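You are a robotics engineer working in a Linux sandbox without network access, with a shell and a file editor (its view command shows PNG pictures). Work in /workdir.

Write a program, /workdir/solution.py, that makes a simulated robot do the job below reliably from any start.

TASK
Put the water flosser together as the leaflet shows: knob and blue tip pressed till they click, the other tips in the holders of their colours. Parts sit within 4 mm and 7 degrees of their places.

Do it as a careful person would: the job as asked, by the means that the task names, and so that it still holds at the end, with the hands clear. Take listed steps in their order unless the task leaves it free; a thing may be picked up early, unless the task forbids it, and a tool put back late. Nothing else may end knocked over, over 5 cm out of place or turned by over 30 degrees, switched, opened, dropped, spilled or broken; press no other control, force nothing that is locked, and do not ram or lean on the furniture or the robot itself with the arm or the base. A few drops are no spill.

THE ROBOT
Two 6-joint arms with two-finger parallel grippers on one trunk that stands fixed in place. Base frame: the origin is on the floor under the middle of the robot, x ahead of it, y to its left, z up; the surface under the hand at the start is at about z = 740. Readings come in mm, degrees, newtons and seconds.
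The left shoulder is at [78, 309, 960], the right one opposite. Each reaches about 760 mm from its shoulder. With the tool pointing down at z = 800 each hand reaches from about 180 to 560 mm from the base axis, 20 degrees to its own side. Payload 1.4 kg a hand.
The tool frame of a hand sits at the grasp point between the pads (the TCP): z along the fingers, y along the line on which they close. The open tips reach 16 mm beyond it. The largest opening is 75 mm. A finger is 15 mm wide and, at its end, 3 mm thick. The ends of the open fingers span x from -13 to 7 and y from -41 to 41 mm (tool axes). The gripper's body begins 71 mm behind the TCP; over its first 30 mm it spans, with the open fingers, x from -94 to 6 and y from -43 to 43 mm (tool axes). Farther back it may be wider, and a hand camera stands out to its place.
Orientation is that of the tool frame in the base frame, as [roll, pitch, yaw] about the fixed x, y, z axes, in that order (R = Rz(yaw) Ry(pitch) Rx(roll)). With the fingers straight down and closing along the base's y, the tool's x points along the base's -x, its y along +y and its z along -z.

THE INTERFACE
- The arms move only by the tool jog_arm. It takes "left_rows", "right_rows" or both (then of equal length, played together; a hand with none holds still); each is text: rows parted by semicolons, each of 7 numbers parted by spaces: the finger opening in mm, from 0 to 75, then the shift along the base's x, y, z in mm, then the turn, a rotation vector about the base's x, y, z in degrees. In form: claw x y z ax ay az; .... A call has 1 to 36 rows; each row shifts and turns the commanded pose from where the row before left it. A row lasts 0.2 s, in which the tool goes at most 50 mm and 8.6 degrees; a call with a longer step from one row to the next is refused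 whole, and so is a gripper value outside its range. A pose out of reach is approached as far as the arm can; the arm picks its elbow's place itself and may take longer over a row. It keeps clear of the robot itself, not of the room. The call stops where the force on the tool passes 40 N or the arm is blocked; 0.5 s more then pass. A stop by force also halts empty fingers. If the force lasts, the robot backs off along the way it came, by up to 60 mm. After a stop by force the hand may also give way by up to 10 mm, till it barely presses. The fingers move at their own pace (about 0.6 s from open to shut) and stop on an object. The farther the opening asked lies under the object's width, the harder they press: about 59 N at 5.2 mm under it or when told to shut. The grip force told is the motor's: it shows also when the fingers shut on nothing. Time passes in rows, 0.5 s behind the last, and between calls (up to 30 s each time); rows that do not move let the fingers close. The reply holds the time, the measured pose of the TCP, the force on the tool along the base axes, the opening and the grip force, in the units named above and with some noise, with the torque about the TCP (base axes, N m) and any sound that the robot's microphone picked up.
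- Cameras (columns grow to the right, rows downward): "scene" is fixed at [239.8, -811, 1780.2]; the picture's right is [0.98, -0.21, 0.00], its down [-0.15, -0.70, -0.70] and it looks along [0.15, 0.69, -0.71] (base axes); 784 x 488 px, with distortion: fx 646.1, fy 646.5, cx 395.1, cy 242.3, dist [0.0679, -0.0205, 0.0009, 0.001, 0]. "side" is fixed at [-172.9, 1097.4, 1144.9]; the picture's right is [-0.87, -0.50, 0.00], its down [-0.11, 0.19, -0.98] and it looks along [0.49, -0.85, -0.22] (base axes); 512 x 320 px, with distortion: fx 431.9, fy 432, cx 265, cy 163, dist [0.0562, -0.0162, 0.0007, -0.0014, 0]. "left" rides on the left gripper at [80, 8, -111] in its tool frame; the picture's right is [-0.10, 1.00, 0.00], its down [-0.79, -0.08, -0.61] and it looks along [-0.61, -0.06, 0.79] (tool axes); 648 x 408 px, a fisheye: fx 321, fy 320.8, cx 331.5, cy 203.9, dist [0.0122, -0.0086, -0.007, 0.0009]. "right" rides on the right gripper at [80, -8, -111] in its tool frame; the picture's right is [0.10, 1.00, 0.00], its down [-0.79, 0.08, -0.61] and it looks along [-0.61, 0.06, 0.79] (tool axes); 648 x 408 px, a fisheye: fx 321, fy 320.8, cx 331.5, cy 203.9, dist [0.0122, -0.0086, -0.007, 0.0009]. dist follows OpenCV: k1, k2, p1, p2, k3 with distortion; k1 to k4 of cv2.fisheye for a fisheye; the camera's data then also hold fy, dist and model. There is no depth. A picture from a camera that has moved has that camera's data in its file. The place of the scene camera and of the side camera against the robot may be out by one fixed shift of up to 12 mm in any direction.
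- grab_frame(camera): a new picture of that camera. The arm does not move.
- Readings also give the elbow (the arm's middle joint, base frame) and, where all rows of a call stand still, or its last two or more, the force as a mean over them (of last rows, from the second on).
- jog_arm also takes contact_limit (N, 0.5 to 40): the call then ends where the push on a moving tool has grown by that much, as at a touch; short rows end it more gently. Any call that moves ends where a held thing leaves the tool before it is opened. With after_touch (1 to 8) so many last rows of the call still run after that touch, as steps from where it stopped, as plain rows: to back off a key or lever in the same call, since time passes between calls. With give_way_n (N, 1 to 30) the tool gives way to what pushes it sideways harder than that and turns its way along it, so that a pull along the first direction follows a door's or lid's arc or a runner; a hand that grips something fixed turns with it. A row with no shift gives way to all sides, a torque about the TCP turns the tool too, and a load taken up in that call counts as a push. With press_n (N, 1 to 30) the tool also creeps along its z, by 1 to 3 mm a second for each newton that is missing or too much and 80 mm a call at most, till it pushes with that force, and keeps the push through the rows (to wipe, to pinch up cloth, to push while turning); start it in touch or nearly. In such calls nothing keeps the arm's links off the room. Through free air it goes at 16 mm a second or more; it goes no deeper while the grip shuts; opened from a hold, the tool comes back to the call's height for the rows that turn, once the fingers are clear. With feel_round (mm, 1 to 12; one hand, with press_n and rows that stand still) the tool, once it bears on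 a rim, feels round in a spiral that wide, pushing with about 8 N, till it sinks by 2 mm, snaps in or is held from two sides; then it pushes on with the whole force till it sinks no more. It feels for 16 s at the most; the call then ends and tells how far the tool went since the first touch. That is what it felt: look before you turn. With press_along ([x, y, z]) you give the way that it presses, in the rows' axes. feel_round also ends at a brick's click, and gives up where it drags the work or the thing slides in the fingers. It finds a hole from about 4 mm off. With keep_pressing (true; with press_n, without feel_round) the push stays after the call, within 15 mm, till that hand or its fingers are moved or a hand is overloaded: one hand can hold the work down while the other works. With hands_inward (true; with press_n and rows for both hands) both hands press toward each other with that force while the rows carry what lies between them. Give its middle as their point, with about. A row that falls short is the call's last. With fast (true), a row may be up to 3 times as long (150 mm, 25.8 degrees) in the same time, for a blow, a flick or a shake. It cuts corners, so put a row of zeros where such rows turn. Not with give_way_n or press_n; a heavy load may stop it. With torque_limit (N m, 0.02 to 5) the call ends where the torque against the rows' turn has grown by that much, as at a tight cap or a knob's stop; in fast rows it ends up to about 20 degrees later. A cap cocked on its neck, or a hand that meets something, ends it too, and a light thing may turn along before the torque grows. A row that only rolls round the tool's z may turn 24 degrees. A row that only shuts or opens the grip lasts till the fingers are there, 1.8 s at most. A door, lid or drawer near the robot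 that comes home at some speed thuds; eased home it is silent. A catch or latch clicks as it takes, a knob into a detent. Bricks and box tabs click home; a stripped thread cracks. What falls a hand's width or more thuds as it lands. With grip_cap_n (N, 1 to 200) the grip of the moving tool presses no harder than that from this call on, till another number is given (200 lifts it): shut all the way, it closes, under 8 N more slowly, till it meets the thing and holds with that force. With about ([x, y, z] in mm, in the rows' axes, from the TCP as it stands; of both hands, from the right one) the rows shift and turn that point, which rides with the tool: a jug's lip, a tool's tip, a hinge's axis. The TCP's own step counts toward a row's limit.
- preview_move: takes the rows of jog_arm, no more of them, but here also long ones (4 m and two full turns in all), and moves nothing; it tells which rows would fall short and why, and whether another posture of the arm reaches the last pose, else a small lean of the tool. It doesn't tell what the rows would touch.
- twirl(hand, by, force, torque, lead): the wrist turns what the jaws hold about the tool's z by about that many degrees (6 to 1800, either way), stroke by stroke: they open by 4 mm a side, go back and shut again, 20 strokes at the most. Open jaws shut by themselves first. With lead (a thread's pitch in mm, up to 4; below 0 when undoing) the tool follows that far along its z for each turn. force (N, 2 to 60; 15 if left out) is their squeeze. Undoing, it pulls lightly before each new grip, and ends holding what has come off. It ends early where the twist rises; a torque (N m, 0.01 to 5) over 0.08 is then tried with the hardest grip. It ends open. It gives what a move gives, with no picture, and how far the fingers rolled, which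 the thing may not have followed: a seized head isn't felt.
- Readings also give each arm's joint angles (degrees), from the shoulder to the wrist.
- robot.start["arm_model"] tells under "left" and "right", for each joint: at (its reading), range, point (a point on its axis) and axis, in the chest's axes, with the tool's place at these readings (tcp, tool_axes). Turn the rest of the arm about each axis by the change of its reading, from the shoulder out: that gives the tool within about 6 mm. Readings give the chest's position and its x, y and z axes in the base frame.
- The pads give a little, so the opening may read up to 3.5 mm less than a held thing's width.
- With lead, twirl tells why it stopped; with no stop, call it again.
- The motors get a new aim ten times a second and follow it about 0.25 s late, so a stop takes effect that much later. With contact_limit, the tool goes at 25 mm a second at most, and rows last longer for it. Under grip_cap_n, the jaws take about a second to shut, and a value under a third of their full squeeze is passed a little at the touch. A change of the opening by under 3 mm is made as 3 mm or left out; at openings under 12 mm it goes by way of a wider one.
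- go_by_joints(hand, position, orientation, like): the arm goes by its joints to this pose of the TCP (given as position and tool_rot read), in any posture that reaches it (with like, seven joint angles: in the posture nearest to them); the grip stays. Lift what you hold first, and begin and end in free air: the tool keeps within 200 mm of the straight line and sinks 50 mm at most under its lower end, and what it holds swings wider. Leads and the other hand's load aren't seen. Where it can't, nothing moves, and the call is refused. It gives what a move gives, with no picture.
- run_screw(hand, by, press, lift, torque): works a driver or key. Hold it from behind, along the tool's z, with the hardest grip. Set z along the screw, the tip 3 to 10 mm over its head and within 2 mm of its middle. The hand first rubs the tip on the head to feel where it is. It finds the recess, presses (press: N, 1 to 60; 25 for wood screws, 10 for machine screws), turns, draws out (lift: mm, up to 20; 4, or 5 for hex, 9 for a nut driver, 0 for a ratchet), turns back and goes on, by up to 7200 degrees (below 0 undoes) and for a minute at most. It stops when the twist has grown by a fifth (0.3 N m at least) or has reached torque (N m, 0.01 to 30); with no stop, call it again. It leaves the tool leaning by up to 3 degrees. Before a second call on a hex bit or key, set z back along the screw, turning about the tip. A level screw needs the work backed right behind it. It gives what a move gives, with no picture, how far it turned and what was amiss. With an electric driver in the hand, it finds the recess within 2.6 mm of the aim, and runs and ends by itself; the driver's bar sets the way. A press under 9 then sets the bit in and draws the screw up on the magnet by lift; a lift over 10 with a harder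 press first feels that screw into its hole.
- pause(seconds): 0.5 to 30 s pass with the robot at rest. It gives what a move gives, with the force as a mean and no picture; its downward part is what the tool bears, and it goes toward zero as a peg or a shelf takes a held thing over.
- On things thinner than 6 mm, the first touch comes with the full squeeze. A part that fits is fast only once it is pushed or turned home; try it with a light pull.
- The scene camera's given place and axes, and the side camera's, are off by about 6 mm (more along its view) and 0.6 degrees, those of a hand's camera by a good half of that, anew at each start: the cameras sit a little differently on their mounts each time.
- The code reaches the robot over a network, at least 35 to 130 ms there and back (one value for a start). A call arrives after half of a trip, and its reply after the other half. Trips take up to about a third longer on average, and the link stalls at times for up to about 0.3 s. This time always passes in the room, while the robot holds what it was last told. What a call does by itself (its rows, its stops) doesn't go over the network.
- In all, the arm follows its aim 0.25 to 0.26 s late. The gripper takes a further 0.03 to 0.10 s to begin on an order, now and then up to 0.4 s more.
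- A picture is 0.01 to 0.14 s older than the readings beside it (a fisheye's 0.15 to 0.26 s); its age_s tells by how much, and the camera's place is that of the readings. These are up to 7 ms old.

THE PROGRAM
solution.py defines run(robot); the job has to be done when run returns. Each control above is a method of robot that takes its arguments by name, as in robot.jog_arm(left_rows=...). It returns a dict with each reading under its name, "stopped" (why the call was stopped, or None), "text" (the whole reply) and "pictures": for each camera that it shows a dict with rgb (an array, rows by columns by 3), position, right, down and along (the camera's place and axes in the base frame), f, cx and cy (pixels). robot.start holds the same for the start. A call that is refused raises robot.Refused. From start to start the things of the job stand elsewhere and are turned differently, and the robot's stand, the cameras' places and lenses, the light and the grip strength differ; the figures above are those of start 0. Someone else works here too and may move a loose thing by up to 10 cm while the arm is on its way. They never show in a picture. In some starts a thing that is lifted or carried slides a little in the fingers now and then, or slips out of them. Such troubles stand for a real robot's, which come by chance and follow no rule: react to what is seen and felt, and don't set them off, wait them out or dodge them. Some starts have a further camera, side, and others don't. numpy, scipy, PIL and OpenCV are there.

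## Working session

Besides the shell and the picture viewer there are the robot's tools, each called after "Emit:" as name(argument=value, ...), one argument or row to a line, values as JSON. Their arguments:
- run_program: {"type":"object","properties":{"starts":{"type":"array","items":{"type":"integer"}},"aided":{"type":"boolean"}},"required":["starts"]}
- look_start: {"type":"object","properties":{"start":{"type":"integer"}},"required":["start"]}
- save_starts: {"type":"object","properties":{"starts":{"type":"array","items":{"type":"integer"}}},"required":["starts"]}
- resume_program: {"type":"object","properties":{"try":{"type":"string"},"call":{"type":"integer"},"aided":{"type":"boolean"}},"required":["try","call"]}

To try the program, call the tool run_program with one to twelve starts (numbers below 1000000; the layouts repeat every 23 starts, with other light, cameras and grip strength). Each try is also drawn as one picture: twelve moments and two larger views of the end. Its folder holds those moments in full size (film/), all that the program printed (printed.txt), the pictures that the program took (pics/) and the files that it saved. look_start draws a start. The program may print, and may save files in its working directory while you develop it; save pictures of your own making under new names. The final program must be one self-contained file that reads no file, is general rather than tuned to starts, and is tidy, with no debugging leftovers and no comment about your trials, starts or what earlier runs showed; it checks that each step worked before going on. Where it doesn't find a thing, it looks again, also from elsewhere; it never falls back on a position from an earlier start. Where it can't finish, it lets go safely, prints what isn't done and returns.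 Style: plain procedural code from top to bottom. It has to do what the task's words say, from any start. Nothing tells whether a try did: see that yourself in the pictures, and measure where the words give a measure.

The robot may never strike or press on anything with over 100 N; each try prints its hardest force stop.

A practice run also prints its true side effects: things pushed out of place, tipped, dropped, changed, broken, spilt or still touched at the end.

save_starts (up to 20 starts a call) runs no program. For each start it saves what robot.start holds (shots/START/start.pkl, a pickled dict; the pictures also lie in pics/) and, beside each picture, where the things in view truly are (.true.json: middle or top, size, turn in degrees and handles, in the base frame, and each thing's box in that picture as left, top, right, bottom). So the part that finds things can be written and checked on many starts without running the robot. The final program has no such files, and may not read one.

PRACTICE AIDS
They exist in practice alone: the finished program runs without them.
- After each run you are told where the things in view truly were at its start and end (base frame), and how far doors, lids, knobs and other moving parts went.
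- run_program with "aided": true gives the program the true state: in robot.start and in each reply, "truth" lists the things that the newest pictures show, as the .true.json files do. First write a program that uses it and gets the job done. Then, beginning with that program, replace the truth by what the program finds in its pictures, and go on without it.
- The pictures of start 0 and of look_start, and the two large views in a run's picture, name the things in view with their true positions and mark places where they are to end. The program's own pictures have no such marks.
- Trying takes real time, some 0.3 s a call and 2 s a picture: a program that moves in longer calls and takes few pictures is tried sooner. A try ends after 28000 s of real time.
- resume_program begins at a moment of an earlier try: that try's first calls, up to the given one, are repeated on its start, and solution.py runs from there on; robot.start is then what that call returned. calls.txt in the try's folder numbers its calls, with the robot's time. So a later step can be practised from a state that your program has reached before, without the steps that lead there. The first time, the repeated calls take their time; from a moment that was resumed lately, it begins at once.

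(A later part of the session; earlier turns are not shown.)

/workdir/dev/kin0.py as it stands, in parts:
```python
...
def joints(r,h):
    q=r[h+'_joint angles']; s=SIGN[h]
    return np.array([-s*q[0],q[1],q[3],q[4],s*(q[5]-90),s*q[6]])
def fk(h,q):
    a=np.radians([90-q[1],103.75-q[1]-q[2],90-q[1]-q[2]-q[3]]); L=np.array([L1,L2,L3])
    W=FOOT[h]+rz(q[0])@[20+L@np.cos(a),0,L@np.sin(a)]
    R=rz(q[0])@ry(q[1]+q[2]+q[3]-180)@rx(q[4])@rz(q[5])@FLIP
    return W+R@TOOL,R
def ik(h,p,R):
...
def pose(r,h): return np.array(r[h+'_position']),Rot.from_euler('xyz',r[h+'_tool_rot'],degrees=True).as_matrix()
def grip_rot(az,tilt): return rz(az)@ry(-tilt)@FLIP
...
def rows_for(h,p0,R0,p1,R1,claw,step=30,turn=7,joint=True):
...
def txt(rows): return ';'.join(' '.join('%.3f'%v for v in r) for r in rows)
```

View /tmp/a.png

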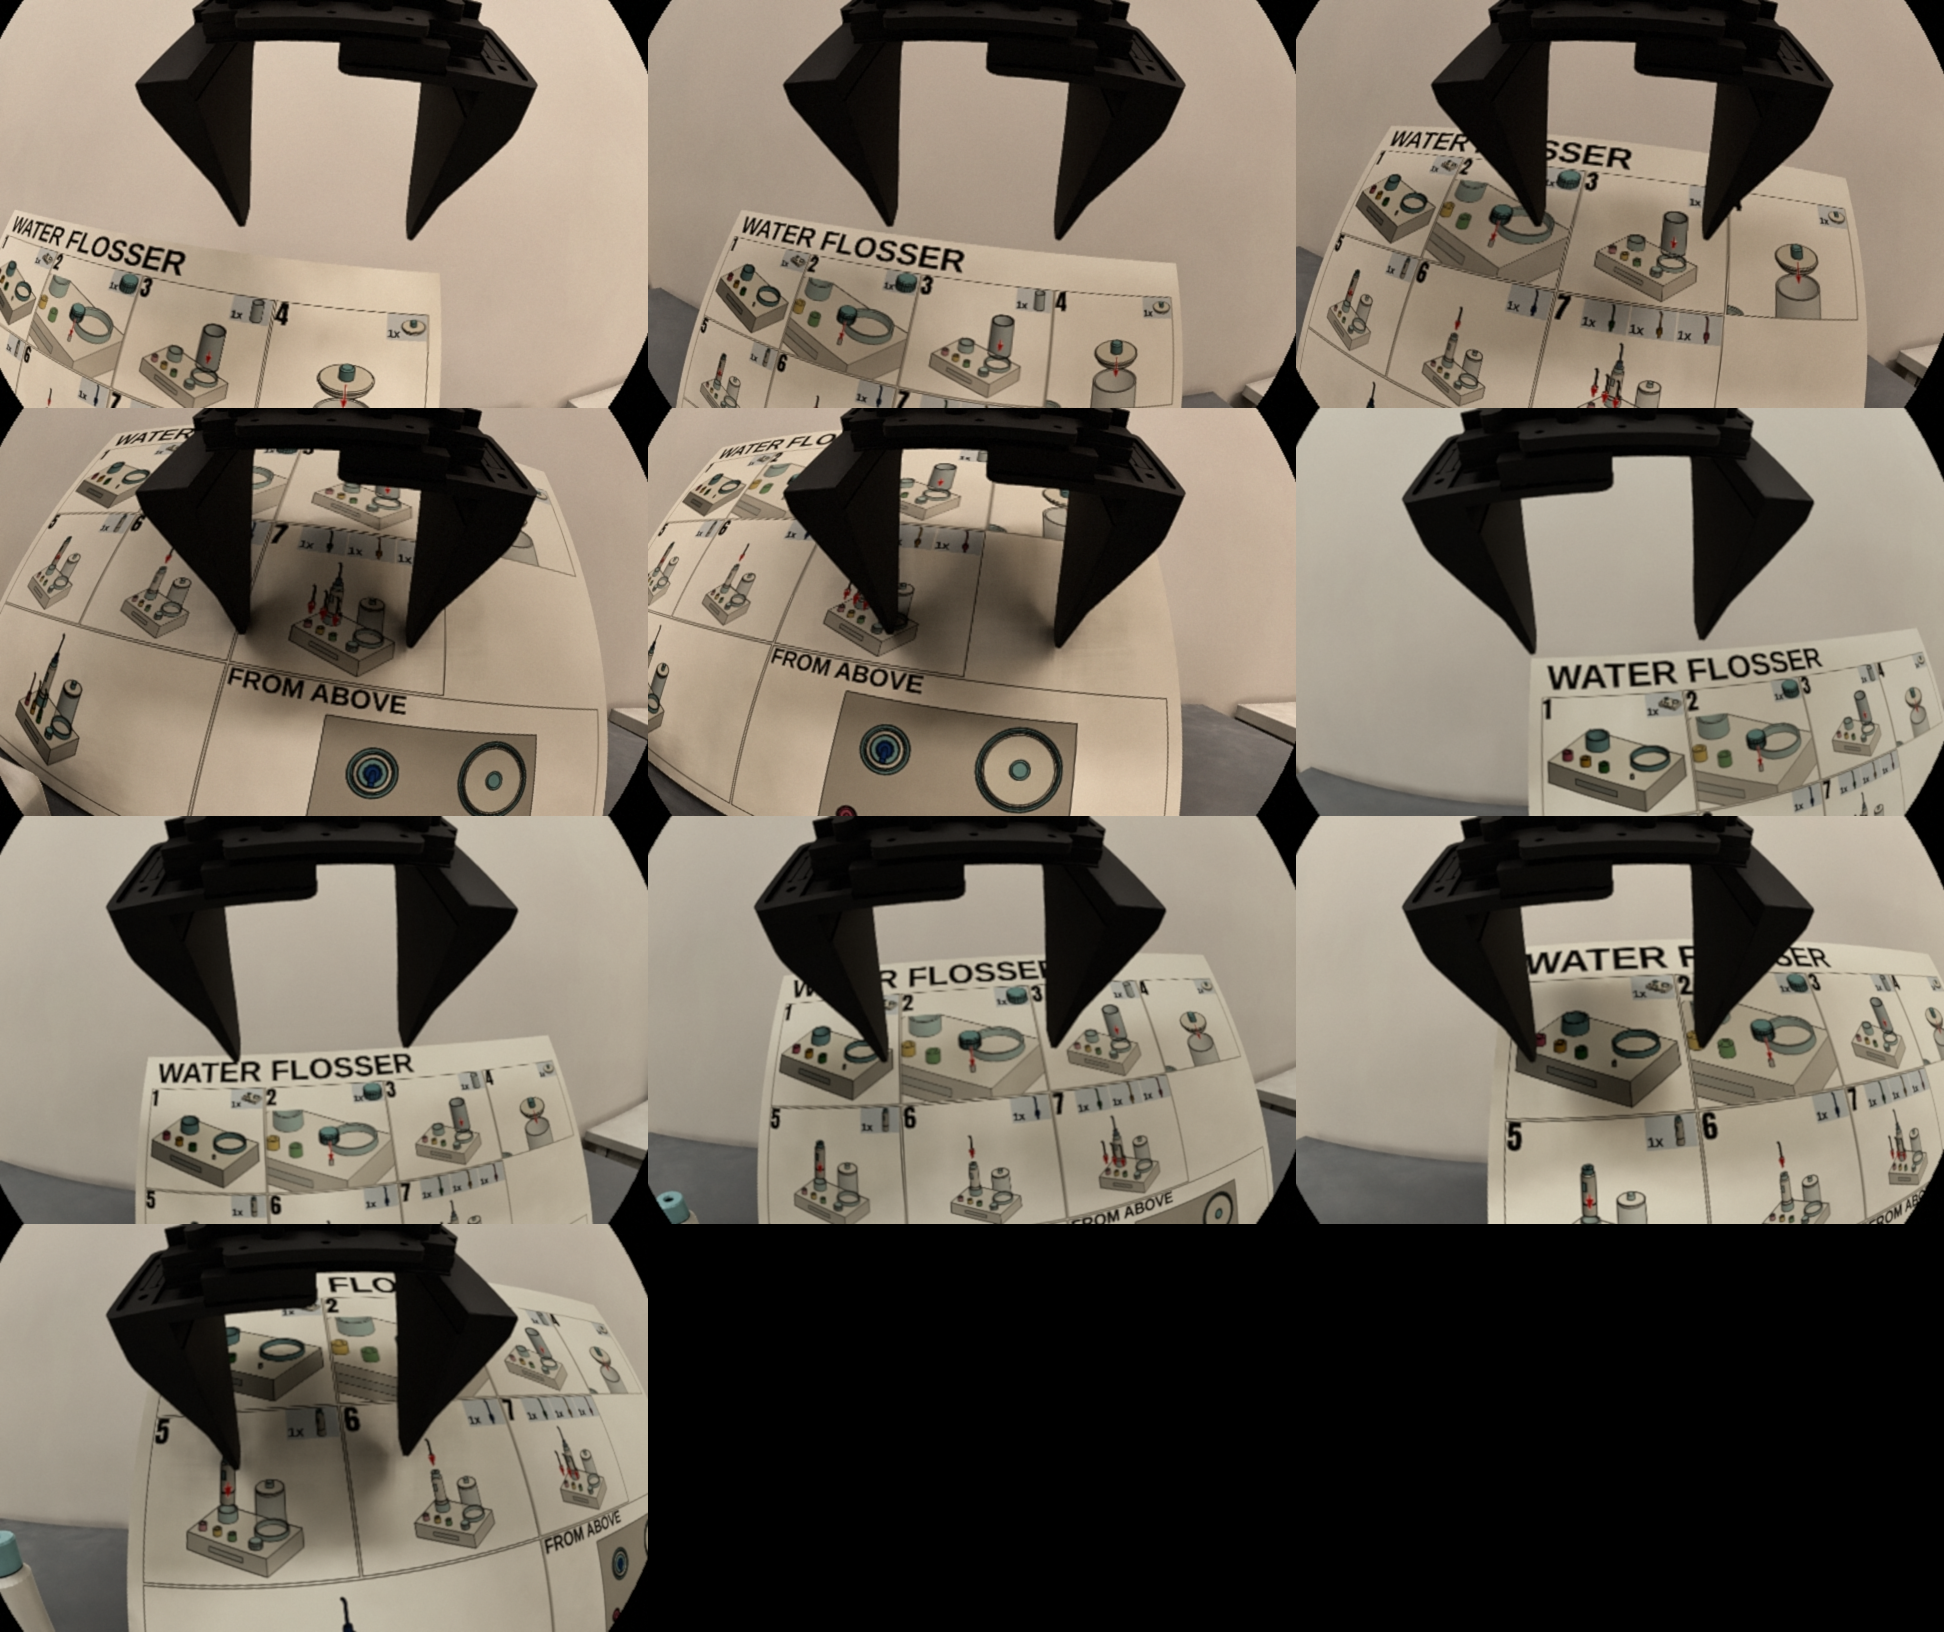

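View /workdir/runs/005_start13/film.png

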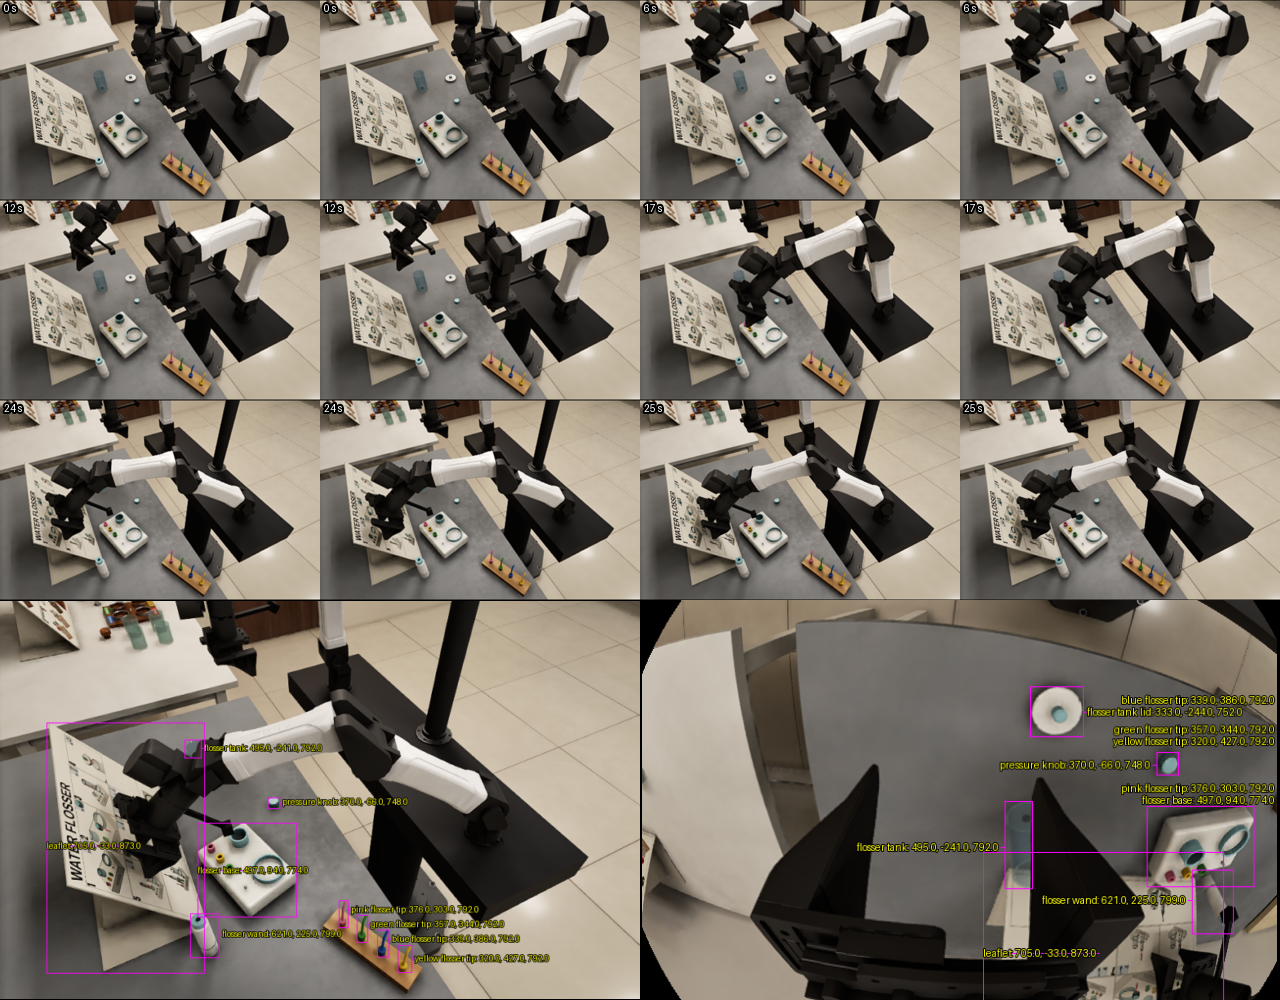

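```bash
cd /workdir/runs/005_start13; python3 -c "
from PIL import Image
W=Image.new('RGB',(1600,1000))
def c(f,b,s,at):
    im=Image.open('pics/'+f).rotate(180).crop(b); im=im.point(lambda v:255*(v/255)**0.7); W.paste(im.resize((im.width*s,im.height*s),Image.BICUBIC),at)
c('010_right.png',(310,310,560,408),4,(0,0))
c('010_right.png',(0,215,100,365),4,(0,400))
c('010_right.png',(280,145,410,275),4,(400,400))
c('028_left.png',(400,200,510,330),4,(940,400))
c('028_left.png',(180,230,310,360),3,(1100,0))
W.save('/tmp/a.png')"
```

```text
(no output)
```

View /tmp/a.png

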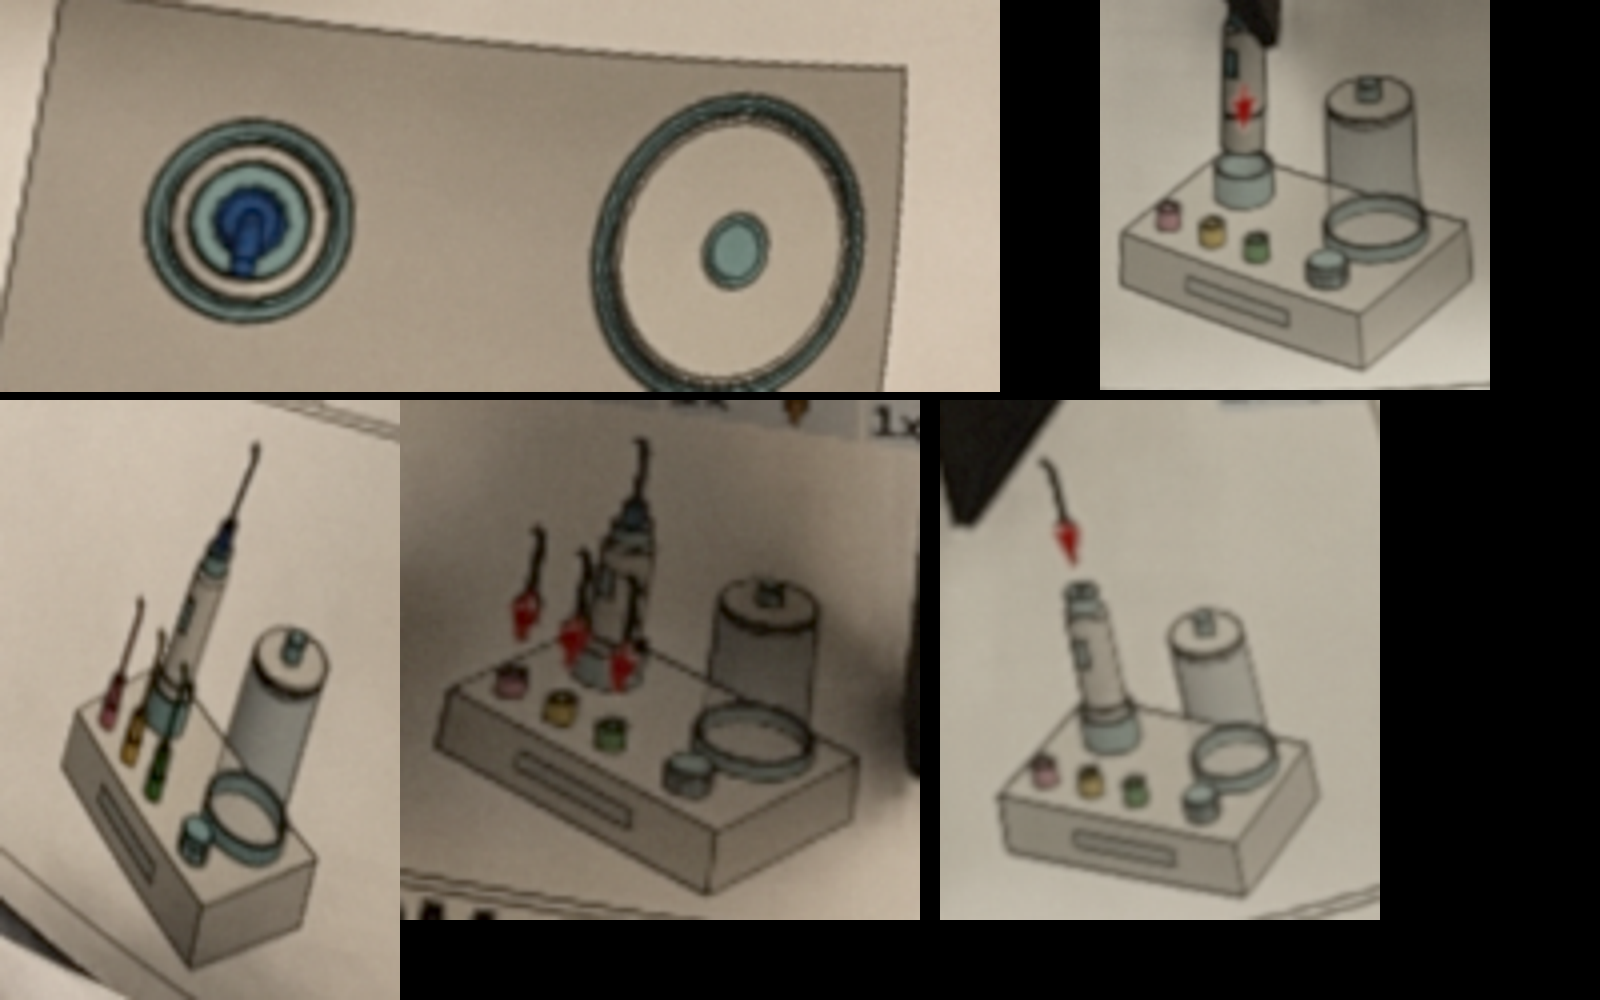

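```bash
cd /workdir/dev; cat > e2.py <<'E'
LOG=[];FR=[]
def run(robot):
    r=robot.start
    cmd={h:pose(r,h) for h in ('left','right')}
    def go(h,p,R,claw=75,**k):
        nonlocal r
        p=np.array(p,float)
        if ik(h,p+[8,0,0],R) is None: print('unreach',p); return False
        rows=rows_for(h,*cmd[h],p,R,claw,**k)
        for i in range(0,len(rows),36): r=robot.jog_arm(**{h+'_rows':txt(rows[i:i+36])})
        cmd[h]=(p,R)
        if r['stopped']: print(r['stopped'])
        return True
    def shot(c):
        r2=robot.pause(seconds=0.5)
        x=robot.grab_frame(camera=c); LOG.append((c,r2,x,cmd.get(c)))
    def view(h,at,az,tilt,back,claw=75,side=35):
        R=grip_rot(az,tilt); p=np.array(at)-back*R[:,2]-side*R[:,0]*0
        if go(h,p,R,claw): shot(h)
    B=[345,338,790]
    for az,t,b in ((0,0,130),(0,0,70),(40,0,70),(80,0,70),(-40,0,70),(-80,0,70),(0,25,70),(30,30,80),(-30,30,80),(0,40,100),(0,-15,80)):
        view('left',B,az,t,b)
    go('left',[400,330,920],grip_rot(0,20))
    for az,t,b in ((0,30,90),(-30,30,70),(-30,55,70),(20,55,70),(50,45,70),(-30,15,90)):
        view('left',[502,324,810],az,t,b)
    go('left',[520,260,940],grip_rot(0,30))
    for az,t,b in ((-10,45,70),(-10,60,60),(20,50,70),(-40,50,70)):
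        view('left',[641,210,850],az,t,b)
    go('left',[520,200,940],grip_rot(-20,30))
    for az,t,b in ((-20,25,100),(-20,25,40),(-20,45,40)):
        view('left',[570,151,755],az,t,b)
    go('left',[480,160,940],grip_rot(-20,20))
    for az,t,b in ((-25,0,90),(-25,30,80),(-25,50,80)):
        view('left',[441,100,830],az,t,b)
    go('left',[330,350,950],grip_rot(0,0))
    for az,t,b in ((0,0,100),(0,0,40),(0,30,40),(0,50,50)):
        view('right',[470,-248,765],az,t,b)
    go('right',[400,-300,950],grip_rot(0,10))
    for w in (50,30,15,0):
        go('right',[400,-300,950],grip_rot(0,10),w); shot('right')
    shot('scene')
    pickle.dump(LOG,open('log.pkl','wb'))
    h='right'
    for p,t in (([450,-250,900],10),([620,-200,900],40)):
        go(h,p,grip_rot(10,t))
        q0=ik(h,*cmd[h])
        for d in list(np.arange(0,3.1,.3))+list(np.arange(2.7,-3.1,-.3))+list(np.arange(-2.7,0.1,.3)):
            go(h,*fk(h,q0+d*np.array([1,1,-1,1.5,1.5,1.5])))
            FR.append((ik(h,*cmd[h]),ik(h,*pose(r,h)),joints(r,h),r[h+'_force'],r[h+'_wrist_torque']))
    pickle.dump(FR,open('fr.pkl','wb'))
E
cat kin0.py e2.py > ../solution.py
```

```text
(no output)
```

Emit:
run_program(
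  starts=[0],
  aided=true,
)

```text
start 0: the program ran to its end; ended at 201 s after 197 calls; force stops 0; side effects: none; picture: runs/006_start0/film.png
truly, at the start (base frame, mm): flosser base middle [337.0, 338.0, 774.0], turned 83.0 degrees; flosser tank middle [441.0, 100.0, 792.0], turned 16.0 degrees; flosser tank lid middle [470.0, -248.0, 752.0], turned -35.0 degrees; flosser wand middle [641.0, 210.0, 799.0], turned 132.0 degrees; pink flosser tip middle [465.0, 267.0, 792.0], turned -121.0 degrees; yellow flosser tip middle [535.0, 383.0, 792.0], turned -121.0 degrees; green flosser tip middle [489.0, 306.0, 792.0], turned -121.0 degrees; pressure knob middle [570.0, 151.0, 748.0], turned 141.0 degrees; blue flosser tip middle [512.0, 344.0, 792.0], turned -121.0 degrees; tip block middle [502.0, 324.0, 750.0], turned -121.0 degrees
truly, at the end (base frame, mm): flosser base middle [337.0, 338.0, 774.0], turned 83.0 degrees; flosser tank middle [441.0, 100.0, 792.0], turned 16.0 degrees; flosser tank lid middle [470.0, -248.0, 752.0], turned -35.0 degrees; flosser wand middle [641.0, 210.0, 799.0], turned 132.0 degrees; pink flosser tip middle [468.0, 264.0, 792.0], turned -118.0 degrees; yellow flosser tip middle [536.0, 381.0, 792.0], turned -120.0 degrees; green flosser tip middle [491.0, 303.0, 792.0], turned -120.0 degrees; pressure knob middle [570.0, 151.0, 748.0], turned 141.0 degrees; blue flosser tip middle [514.0, 342.0, 792.0], turned -120.0 degrees; tip block middle [504.0, 322.0, 750.0], turned -120.0 degrees; leaflet middle [799.0, -22.0, 873.0], turned -84.0 degrees
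```

```bash
cd /workdir/dev; cat > mont.py <<'E'
import sys,pickle,cv2,numpy as np
def mont(ims,out,cols=3,labels=None,scale=1):
    h=max(i.shape[0] for i in ims);w=max(i.shape[1] for i in ims);rows=(len(ims)+cols-1)//cols
    W=np.zeros((h*rows,w*cols,3),np.uint8)
    for k,im in enumerate(ims):
        y,x=k//cols*h,k%cols*w; W[y:y+im.shape[0],x:x+im.shape[1]]=im
        cv2.putText(W,str(labels[k] if labels else k),(x+4,y+22),0,.7,(255,255,0),2)
    if scale!=1: W=cv2.resize(W,None,fx=scale,fy=scale,interpolation=cv2.INTER_AREA)
    cv2.imwrite(out,W[...,::-1])
E
python3 - <<'E'
from mont import *
L=pickle.load(open('../runs/006_start0/log.pkl','rb'))
ims=[x['pictures'][c]['rgb'] for c,_,x,_ in L]
print(len(ims))
mont([i[::-1,::-1] for i in ims[:12]],'/tmp/a.png',labels=range(12))
mont([i[::-1,::-1] for i in ims[12:24]],'/tmp/b.png',labels=range(12,24))
mont([i[::-1,::-1] for i in ims[24:35]],'/tmp/c.png',labels=range(24,36))
FR=pickle.load(open('../runs/006_start0/fr.pkl','rb'))
np.set_printoptions(precision=2,suppress=True,linewidth=200)
for k in (0,len(FR)//2):
  print(FR[k][0])
  for c,m,j,F,T in FR[k:k+len(FR)//2]: print((c-FR[k][0]).round(1)[[0,3]],m-FR[k][0],F)
E
```

```text
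36
[ 7.4  28.76 85.76 55.49  0.45  2.56]
[0. 0.] [-0.29 -1.24  1.47  0.56 -0.45 -0.7 ] [-6.2, -0.7, -0.9]
[0.3 0.5] [-0.28 -1.06  0.9   0.65 -0.04 -0.12] [-6.3, -1.0, -1.6]
[0.6 0.9] [ 0.21 -0.74  0.69  0.66  0.07 -0.  ] [-8.0, -0.7, -0.9]
[0.9 1.3] [ 0.56 -0.12 -0.14  0.78  0.47  0.54] [-5.5, -2.4, -1.0]
[1.2 1.8] [ 0.75  0.06 -0.27  1.17  1.02  1.05] [-6.6, -1.7, -1.5]
[1.5 2.2] [ 1.1   0.49 -0.62  1.63  1.46  1.5 ] [-6.4, -2.0, -1.6]
[1.8 2.7] [ 1.38  0.57 -0.55  1.94  1.89  1.92] [-6.6, -1.8, -1.5]
[2.1 3.2] [ 1.6   1.03 -0.95  2.54  2.43  2.6 ] [-6.6, -2.3, -1.8]
[2.4 3.6] [ 1.91  1.04 -0.95  2.59  2.86  2.89] [-4.6, -1.3, -2.0]
[2.7 4.1] [ 2.07  1.17 -1.08  2.95  3.37  3.24] [-7.0, -1.2, -0.9]
[3.  4.5] [ 2.3   1.83 -2.02  3.92  3.87  3.82] [-6.8, -2.0, -1.4]
[2.7 4.1] [ 2.32  1.82 -2.01  4.03  3.87  3.9 ] [-6.0, -1.0, -0.5]
[2.4 3.6] [ 2.22  1.86 -2.08  4.05  3.77  3.89] [-4.6, -1.5, -1.1]
[2.1 3.2] [ 2.15  1.77 -2.    3.93  3.66  3.67] [-2.1, 0.4, -0.4]
[1.8 2.7] [ 2.    1.77 -1.98  3.75  3.34  3.41] [-1.1, 0.8, 0.5]
[1.5 2.2] [ 1.92  1.87 -2.14  3.14  2.87  3.08] [0.8, 1.0, 0.1]
[1.2 1.8] [ 1.66  1.77 -1.98  2.73  2.53  2.54] [2.3, -0.4, 0.3]
[0.9 1.3] [ 1.33  1.68 -1.72  2.01  2.01  2.07] [5.4, 0.4, 1.7]
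[0.6 0.9] [ 1.02  1.71 -1.75  1.97  1.66  1.68] [4.3, 1.3, 0.8]
[0.3 0.4] [ 0.76  1.63 -1.42  1.26  1.11  1.14] [5.8, 1.0, 0.9]
[0. 0.] [ 0.5   1.64 -1.3   1.1   0.74  0.71] [5.5, 1.6, 0.8]
[-0.3 -0.5] [ 0.03  1.55 -0.55  0.43  0.48  0.27] [6.7, 1.5, 0.4]
[-0.6 -0.9] [-0.12  1.07 -0.06 -0.12 -0.27 -0.17] [6.4, 1.9, 1.3]
[-0.9 -1.3] [-0.56  0.92  0.14 -0.58 -0.53 -0.62] [7.2, 1.3, -0.1]
[-1.2 -1.8] [-0.7   0.33  0.73 -1.29 -0.9  -1.18] [6.9, 0.9, 0.2]
[-1.5 -2.2] [-0.97  0.36  0.74 -1.43 -1.6  -1.7 ] [5.1, 0.9, 0.2]
[-1.8 -2.7] [-1.49 -0.05  0.93 -1.9  -1.82 -1.89] [6.5, 1.4, 0.6]
[-2.1 -3.2] [-1.73 -0.19  1.2  -2.22 -2.43 -2.43] [5.4, -0.5, 0.8]
[-2.4 -3.6] [-2.08 -0.7   1.61 -2.91 -2.72 -2.87] [5.7, 1.0, -0.2]
[-2.7 -4.1] [-2.23 -1.08  1.96 -3.35 -3.32 -3.31] [7.1, 0.9, 0.6]
[-3.  -4.5] [-2.54 -1.27  1.99 -3.46 -3.73 -3.79] [7.5, 1.4, 1.0]
[-2.7 -4.1] [-2.49 -1.34  2.11 -3.61 -3.74 -3.83] [5.4, 0.4, 0.0]
[-2.4 -3.6] [-2.45 -1.26  2.   -3.49 -3.63 -3.78] [2.6, -0.1, -1.3]
[-2.1 -3.2] [-2.27 -1.26  2.01 -3.5  -3.5  -3.66] [3.6, 0.0, 0.0]
[-1.8 -2.7] [-2.2  -1.21  1.96 -3.11 -3.37 -3.54] [-2.2, -1.2, -1.6]
[-1.5 -2.2] [-1.94 -1.2   1.96 -2.54 -3.05 -3.02] [-3.6, -0.3, -2.4]
[-1.2 -1.8] [-1.82 -1.23  1.96 -2.44 -2.43 -2.44] [-1.1, -0.7, -0.9]
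[-0.9 -1.3] [-1.38 -1.18  1.88 -2.02 -2.26 -2.09] [-3.9, -1.2, -2.2]
[-0.6 -0.9] [-1.2  -1.24  1.81 -1.8  -1.56 -1.58] [-5.7, -1.3, -1.7]
[-0.3 -0.5] [-0.76 -1.23  1.35 -1.25 -1.19 -1.23] [-6.4, -1.9, -0.6]
[0. 0.] [-0.45 -1.17  1.16 -0.92 -0.8  -0.74] [-4.9, -1.7, -0.7]
[10.14 42.79 70.41 26.8  -0.09 -0.11]
[0. 0.] [-0.55 -1.5   0.85  1.04 -0.05  0.66] [-6.1, -2.1, 1.2]
[0.3 0.4] [-0.28 -1.18  0.74  1.03  0.06  0.68] [-9.2, -1.8, -0.7]
[0.6 0.9] [ 0.04 -1.07  0.56  1.01  0.31  0.74] [-6.3, -1.6, 0.6]
[0.9 1.3] [ 0.42 -0.71  0.35  0.96  0.62  0.76] [-8.6, -1.6, -1.2]
[1.2 1.8] [ 0.65 -0.68  0.37  0.92  1.1   0.97] [-8.0, -2.4, 0.1]
[1.5 2.2] [ 1.03  0.02 -0.67  1.67  1.42  1.38] [-8.9, -1.5, -1.4]
[1.8 2.7] [ 1.29  0.47 -1.23  2.4   1.93  2.05] [-8.7, -1.9, -1.3]
[2.1 3.1] [ 1.58  0.46 -1.12  2.51  2.31  2.3 ] [-5.5, -1.8, -0.1]
[2.4 3.6] [ 1.91  0.8  -1.24  2.71  2.83  3.  ] [-7.9, -3.0, -0.6]
[2.7 4.1] [ 2.38  1.03 -1.51  3.07  3.01  3.26] [-8.2, -1.6, -0.8]
[3.  4.5] [ 2.54  1.5  -1.81  3.66  3.71  3.89] [-9.7, -2.0, -1.0]
[2.7 4.1] [ 2.53  1.48 -1.89  3.96  3.8   3.91] [-5.4, -0.6, 0.5]
[2.4 3.6] [ 2.49  1.45 -1.82  3.91  3.67  3.87] [-2.2, -1.0, 1.3]
[2.1 3.1] [ 2.26  1.46 -1.88  3.96  3.63  3.8 ] [-4.5, -1.2, -0.5]
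[1.8 2.7] [ 2.18  1.45 -1.86  3.84  3.57  3.3 ] [-2.0, 0.8, 0.9]
[1.5 2.2] [ 1.93  1.5  -1.92  3.72  3.16  3.02] [-3.0, 0.0, -0.4]
[1.2 1.8] [ 1.62  1.46 -1.85  2.76  2.63  2.36] [2.8, 0.3, 0.7]
[0.9 1.3] [ 1.27  1.38 -1.7   2.37  2.22  2.07] [2.0, 1.2, 0.1]
[0.6 0.9] [ 1.17  1.34 -1.68  2.25  1.47  1.36] [2.8, 1.9, 0.6]
[0.3 0.5] [ 0.7   1.33 -1.68  1.96  1.41  1.02] [4.7, 0.5, 0.9]
[0. 0.] [ 0.42  1.4  -1.79  1.6   0.78  0.84] [4.9, 0.9, 0.2]
[-0.3 -0.4] [ 0.09  1.28 -1.02  0.73  0.43  0.16] [6.4, 2.0, 0.8]
[-0.6 -0.9] [-0.22  1.29 -0.34  0.05  0.09 -0.14] [8.3, 1.9, -0.1]
[-0.9 -1.4] [-0.58  1.23  0.15 -0.67 -0.29 -0.48] [9.5, 1.0, 0.3]
[-1.2 -1.8] [-0.7   0.97  0.35 -1.   -1.36 -1.15] [7.4, 1.8, 0.6]
[-1.5 -2.2] [-1.12  0.82  0.43 -1.22 -1.47 -1.51] [8.9, 1.8, 0.2]
[-1.8 -2.7] [-1.38  0.47  0.92 -1.86 -1.77 -2.07] [8.5, 0.8, -0.1]
[-2.1 -3.2] [-1.63  0.4   0.85 -1.99 -2.27 -2.4 ] [8.8, 1.6, 0.1]
[-2.4 -3.6] [-2.    0.03  1.27 -2.43 -2.64 -3.01] [9.2, 1.8, 0.4]
[-2.7 -4. ] [-2.16 -0.51  1.73 -3.01 -3.4  -3.23] [8.5, 1.9, 0.1]
[-3.  -4.5] [-2.42 -0.64  1.87 -3.38 -3.82 -3.76] [9.6, 1.1, 0.1]
[-2.7 -4. ] [-2.61 -0.91  2.13 -3.69 -3.58 -3.89] [4.7, 1.1, -0.9]
[-2.4 -3.6] [-2.51 -0.87  2.09 -3.69 -3.58 -3.89] [4.0, 0.4, 0.0]
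[-2.1 -3.2] [-2.31 -0.88  2.12 -3.51 -3.5  -3.83] [-1.8, 0.1, -1.8]
[-1.8 -2.7] [-2.25 -0.9   2.13 -3.41 -3.37 -3.37] [-1.5, -0.2, -1.0]
[-1.5 -2.2] [-1.99 -0.81  1.94 -2.74 -3.1  -2.92] [-4.1, -0.6, -2.2]
[-1.2 -1.8] [-1.84 -0.81  1.98 -2.41 -2.35 -2.68] [-4.5, -1.2, -2.6]
[-0.9 -1.3] [-1.44 -0.8   1.87 -2.01 -2.21 -2.08] [-6.0, -0.7, -1.7]
[-0.6 -0.9] [-1.14 -0.83  1.86 -1.8  -1.68 -1.48] [-5.6, -1.7, -0.6]
[-0.3 -0.5] [-0.95 -0.86  1.29 -1.12 -1.01 -1.18] [-6.4, -0.8, -1.9]
[0. 0.] [-0.62 -0.74  0.95 -0.71 -0.51 -0.59] [-6.0, -0.9, -1.2]
```

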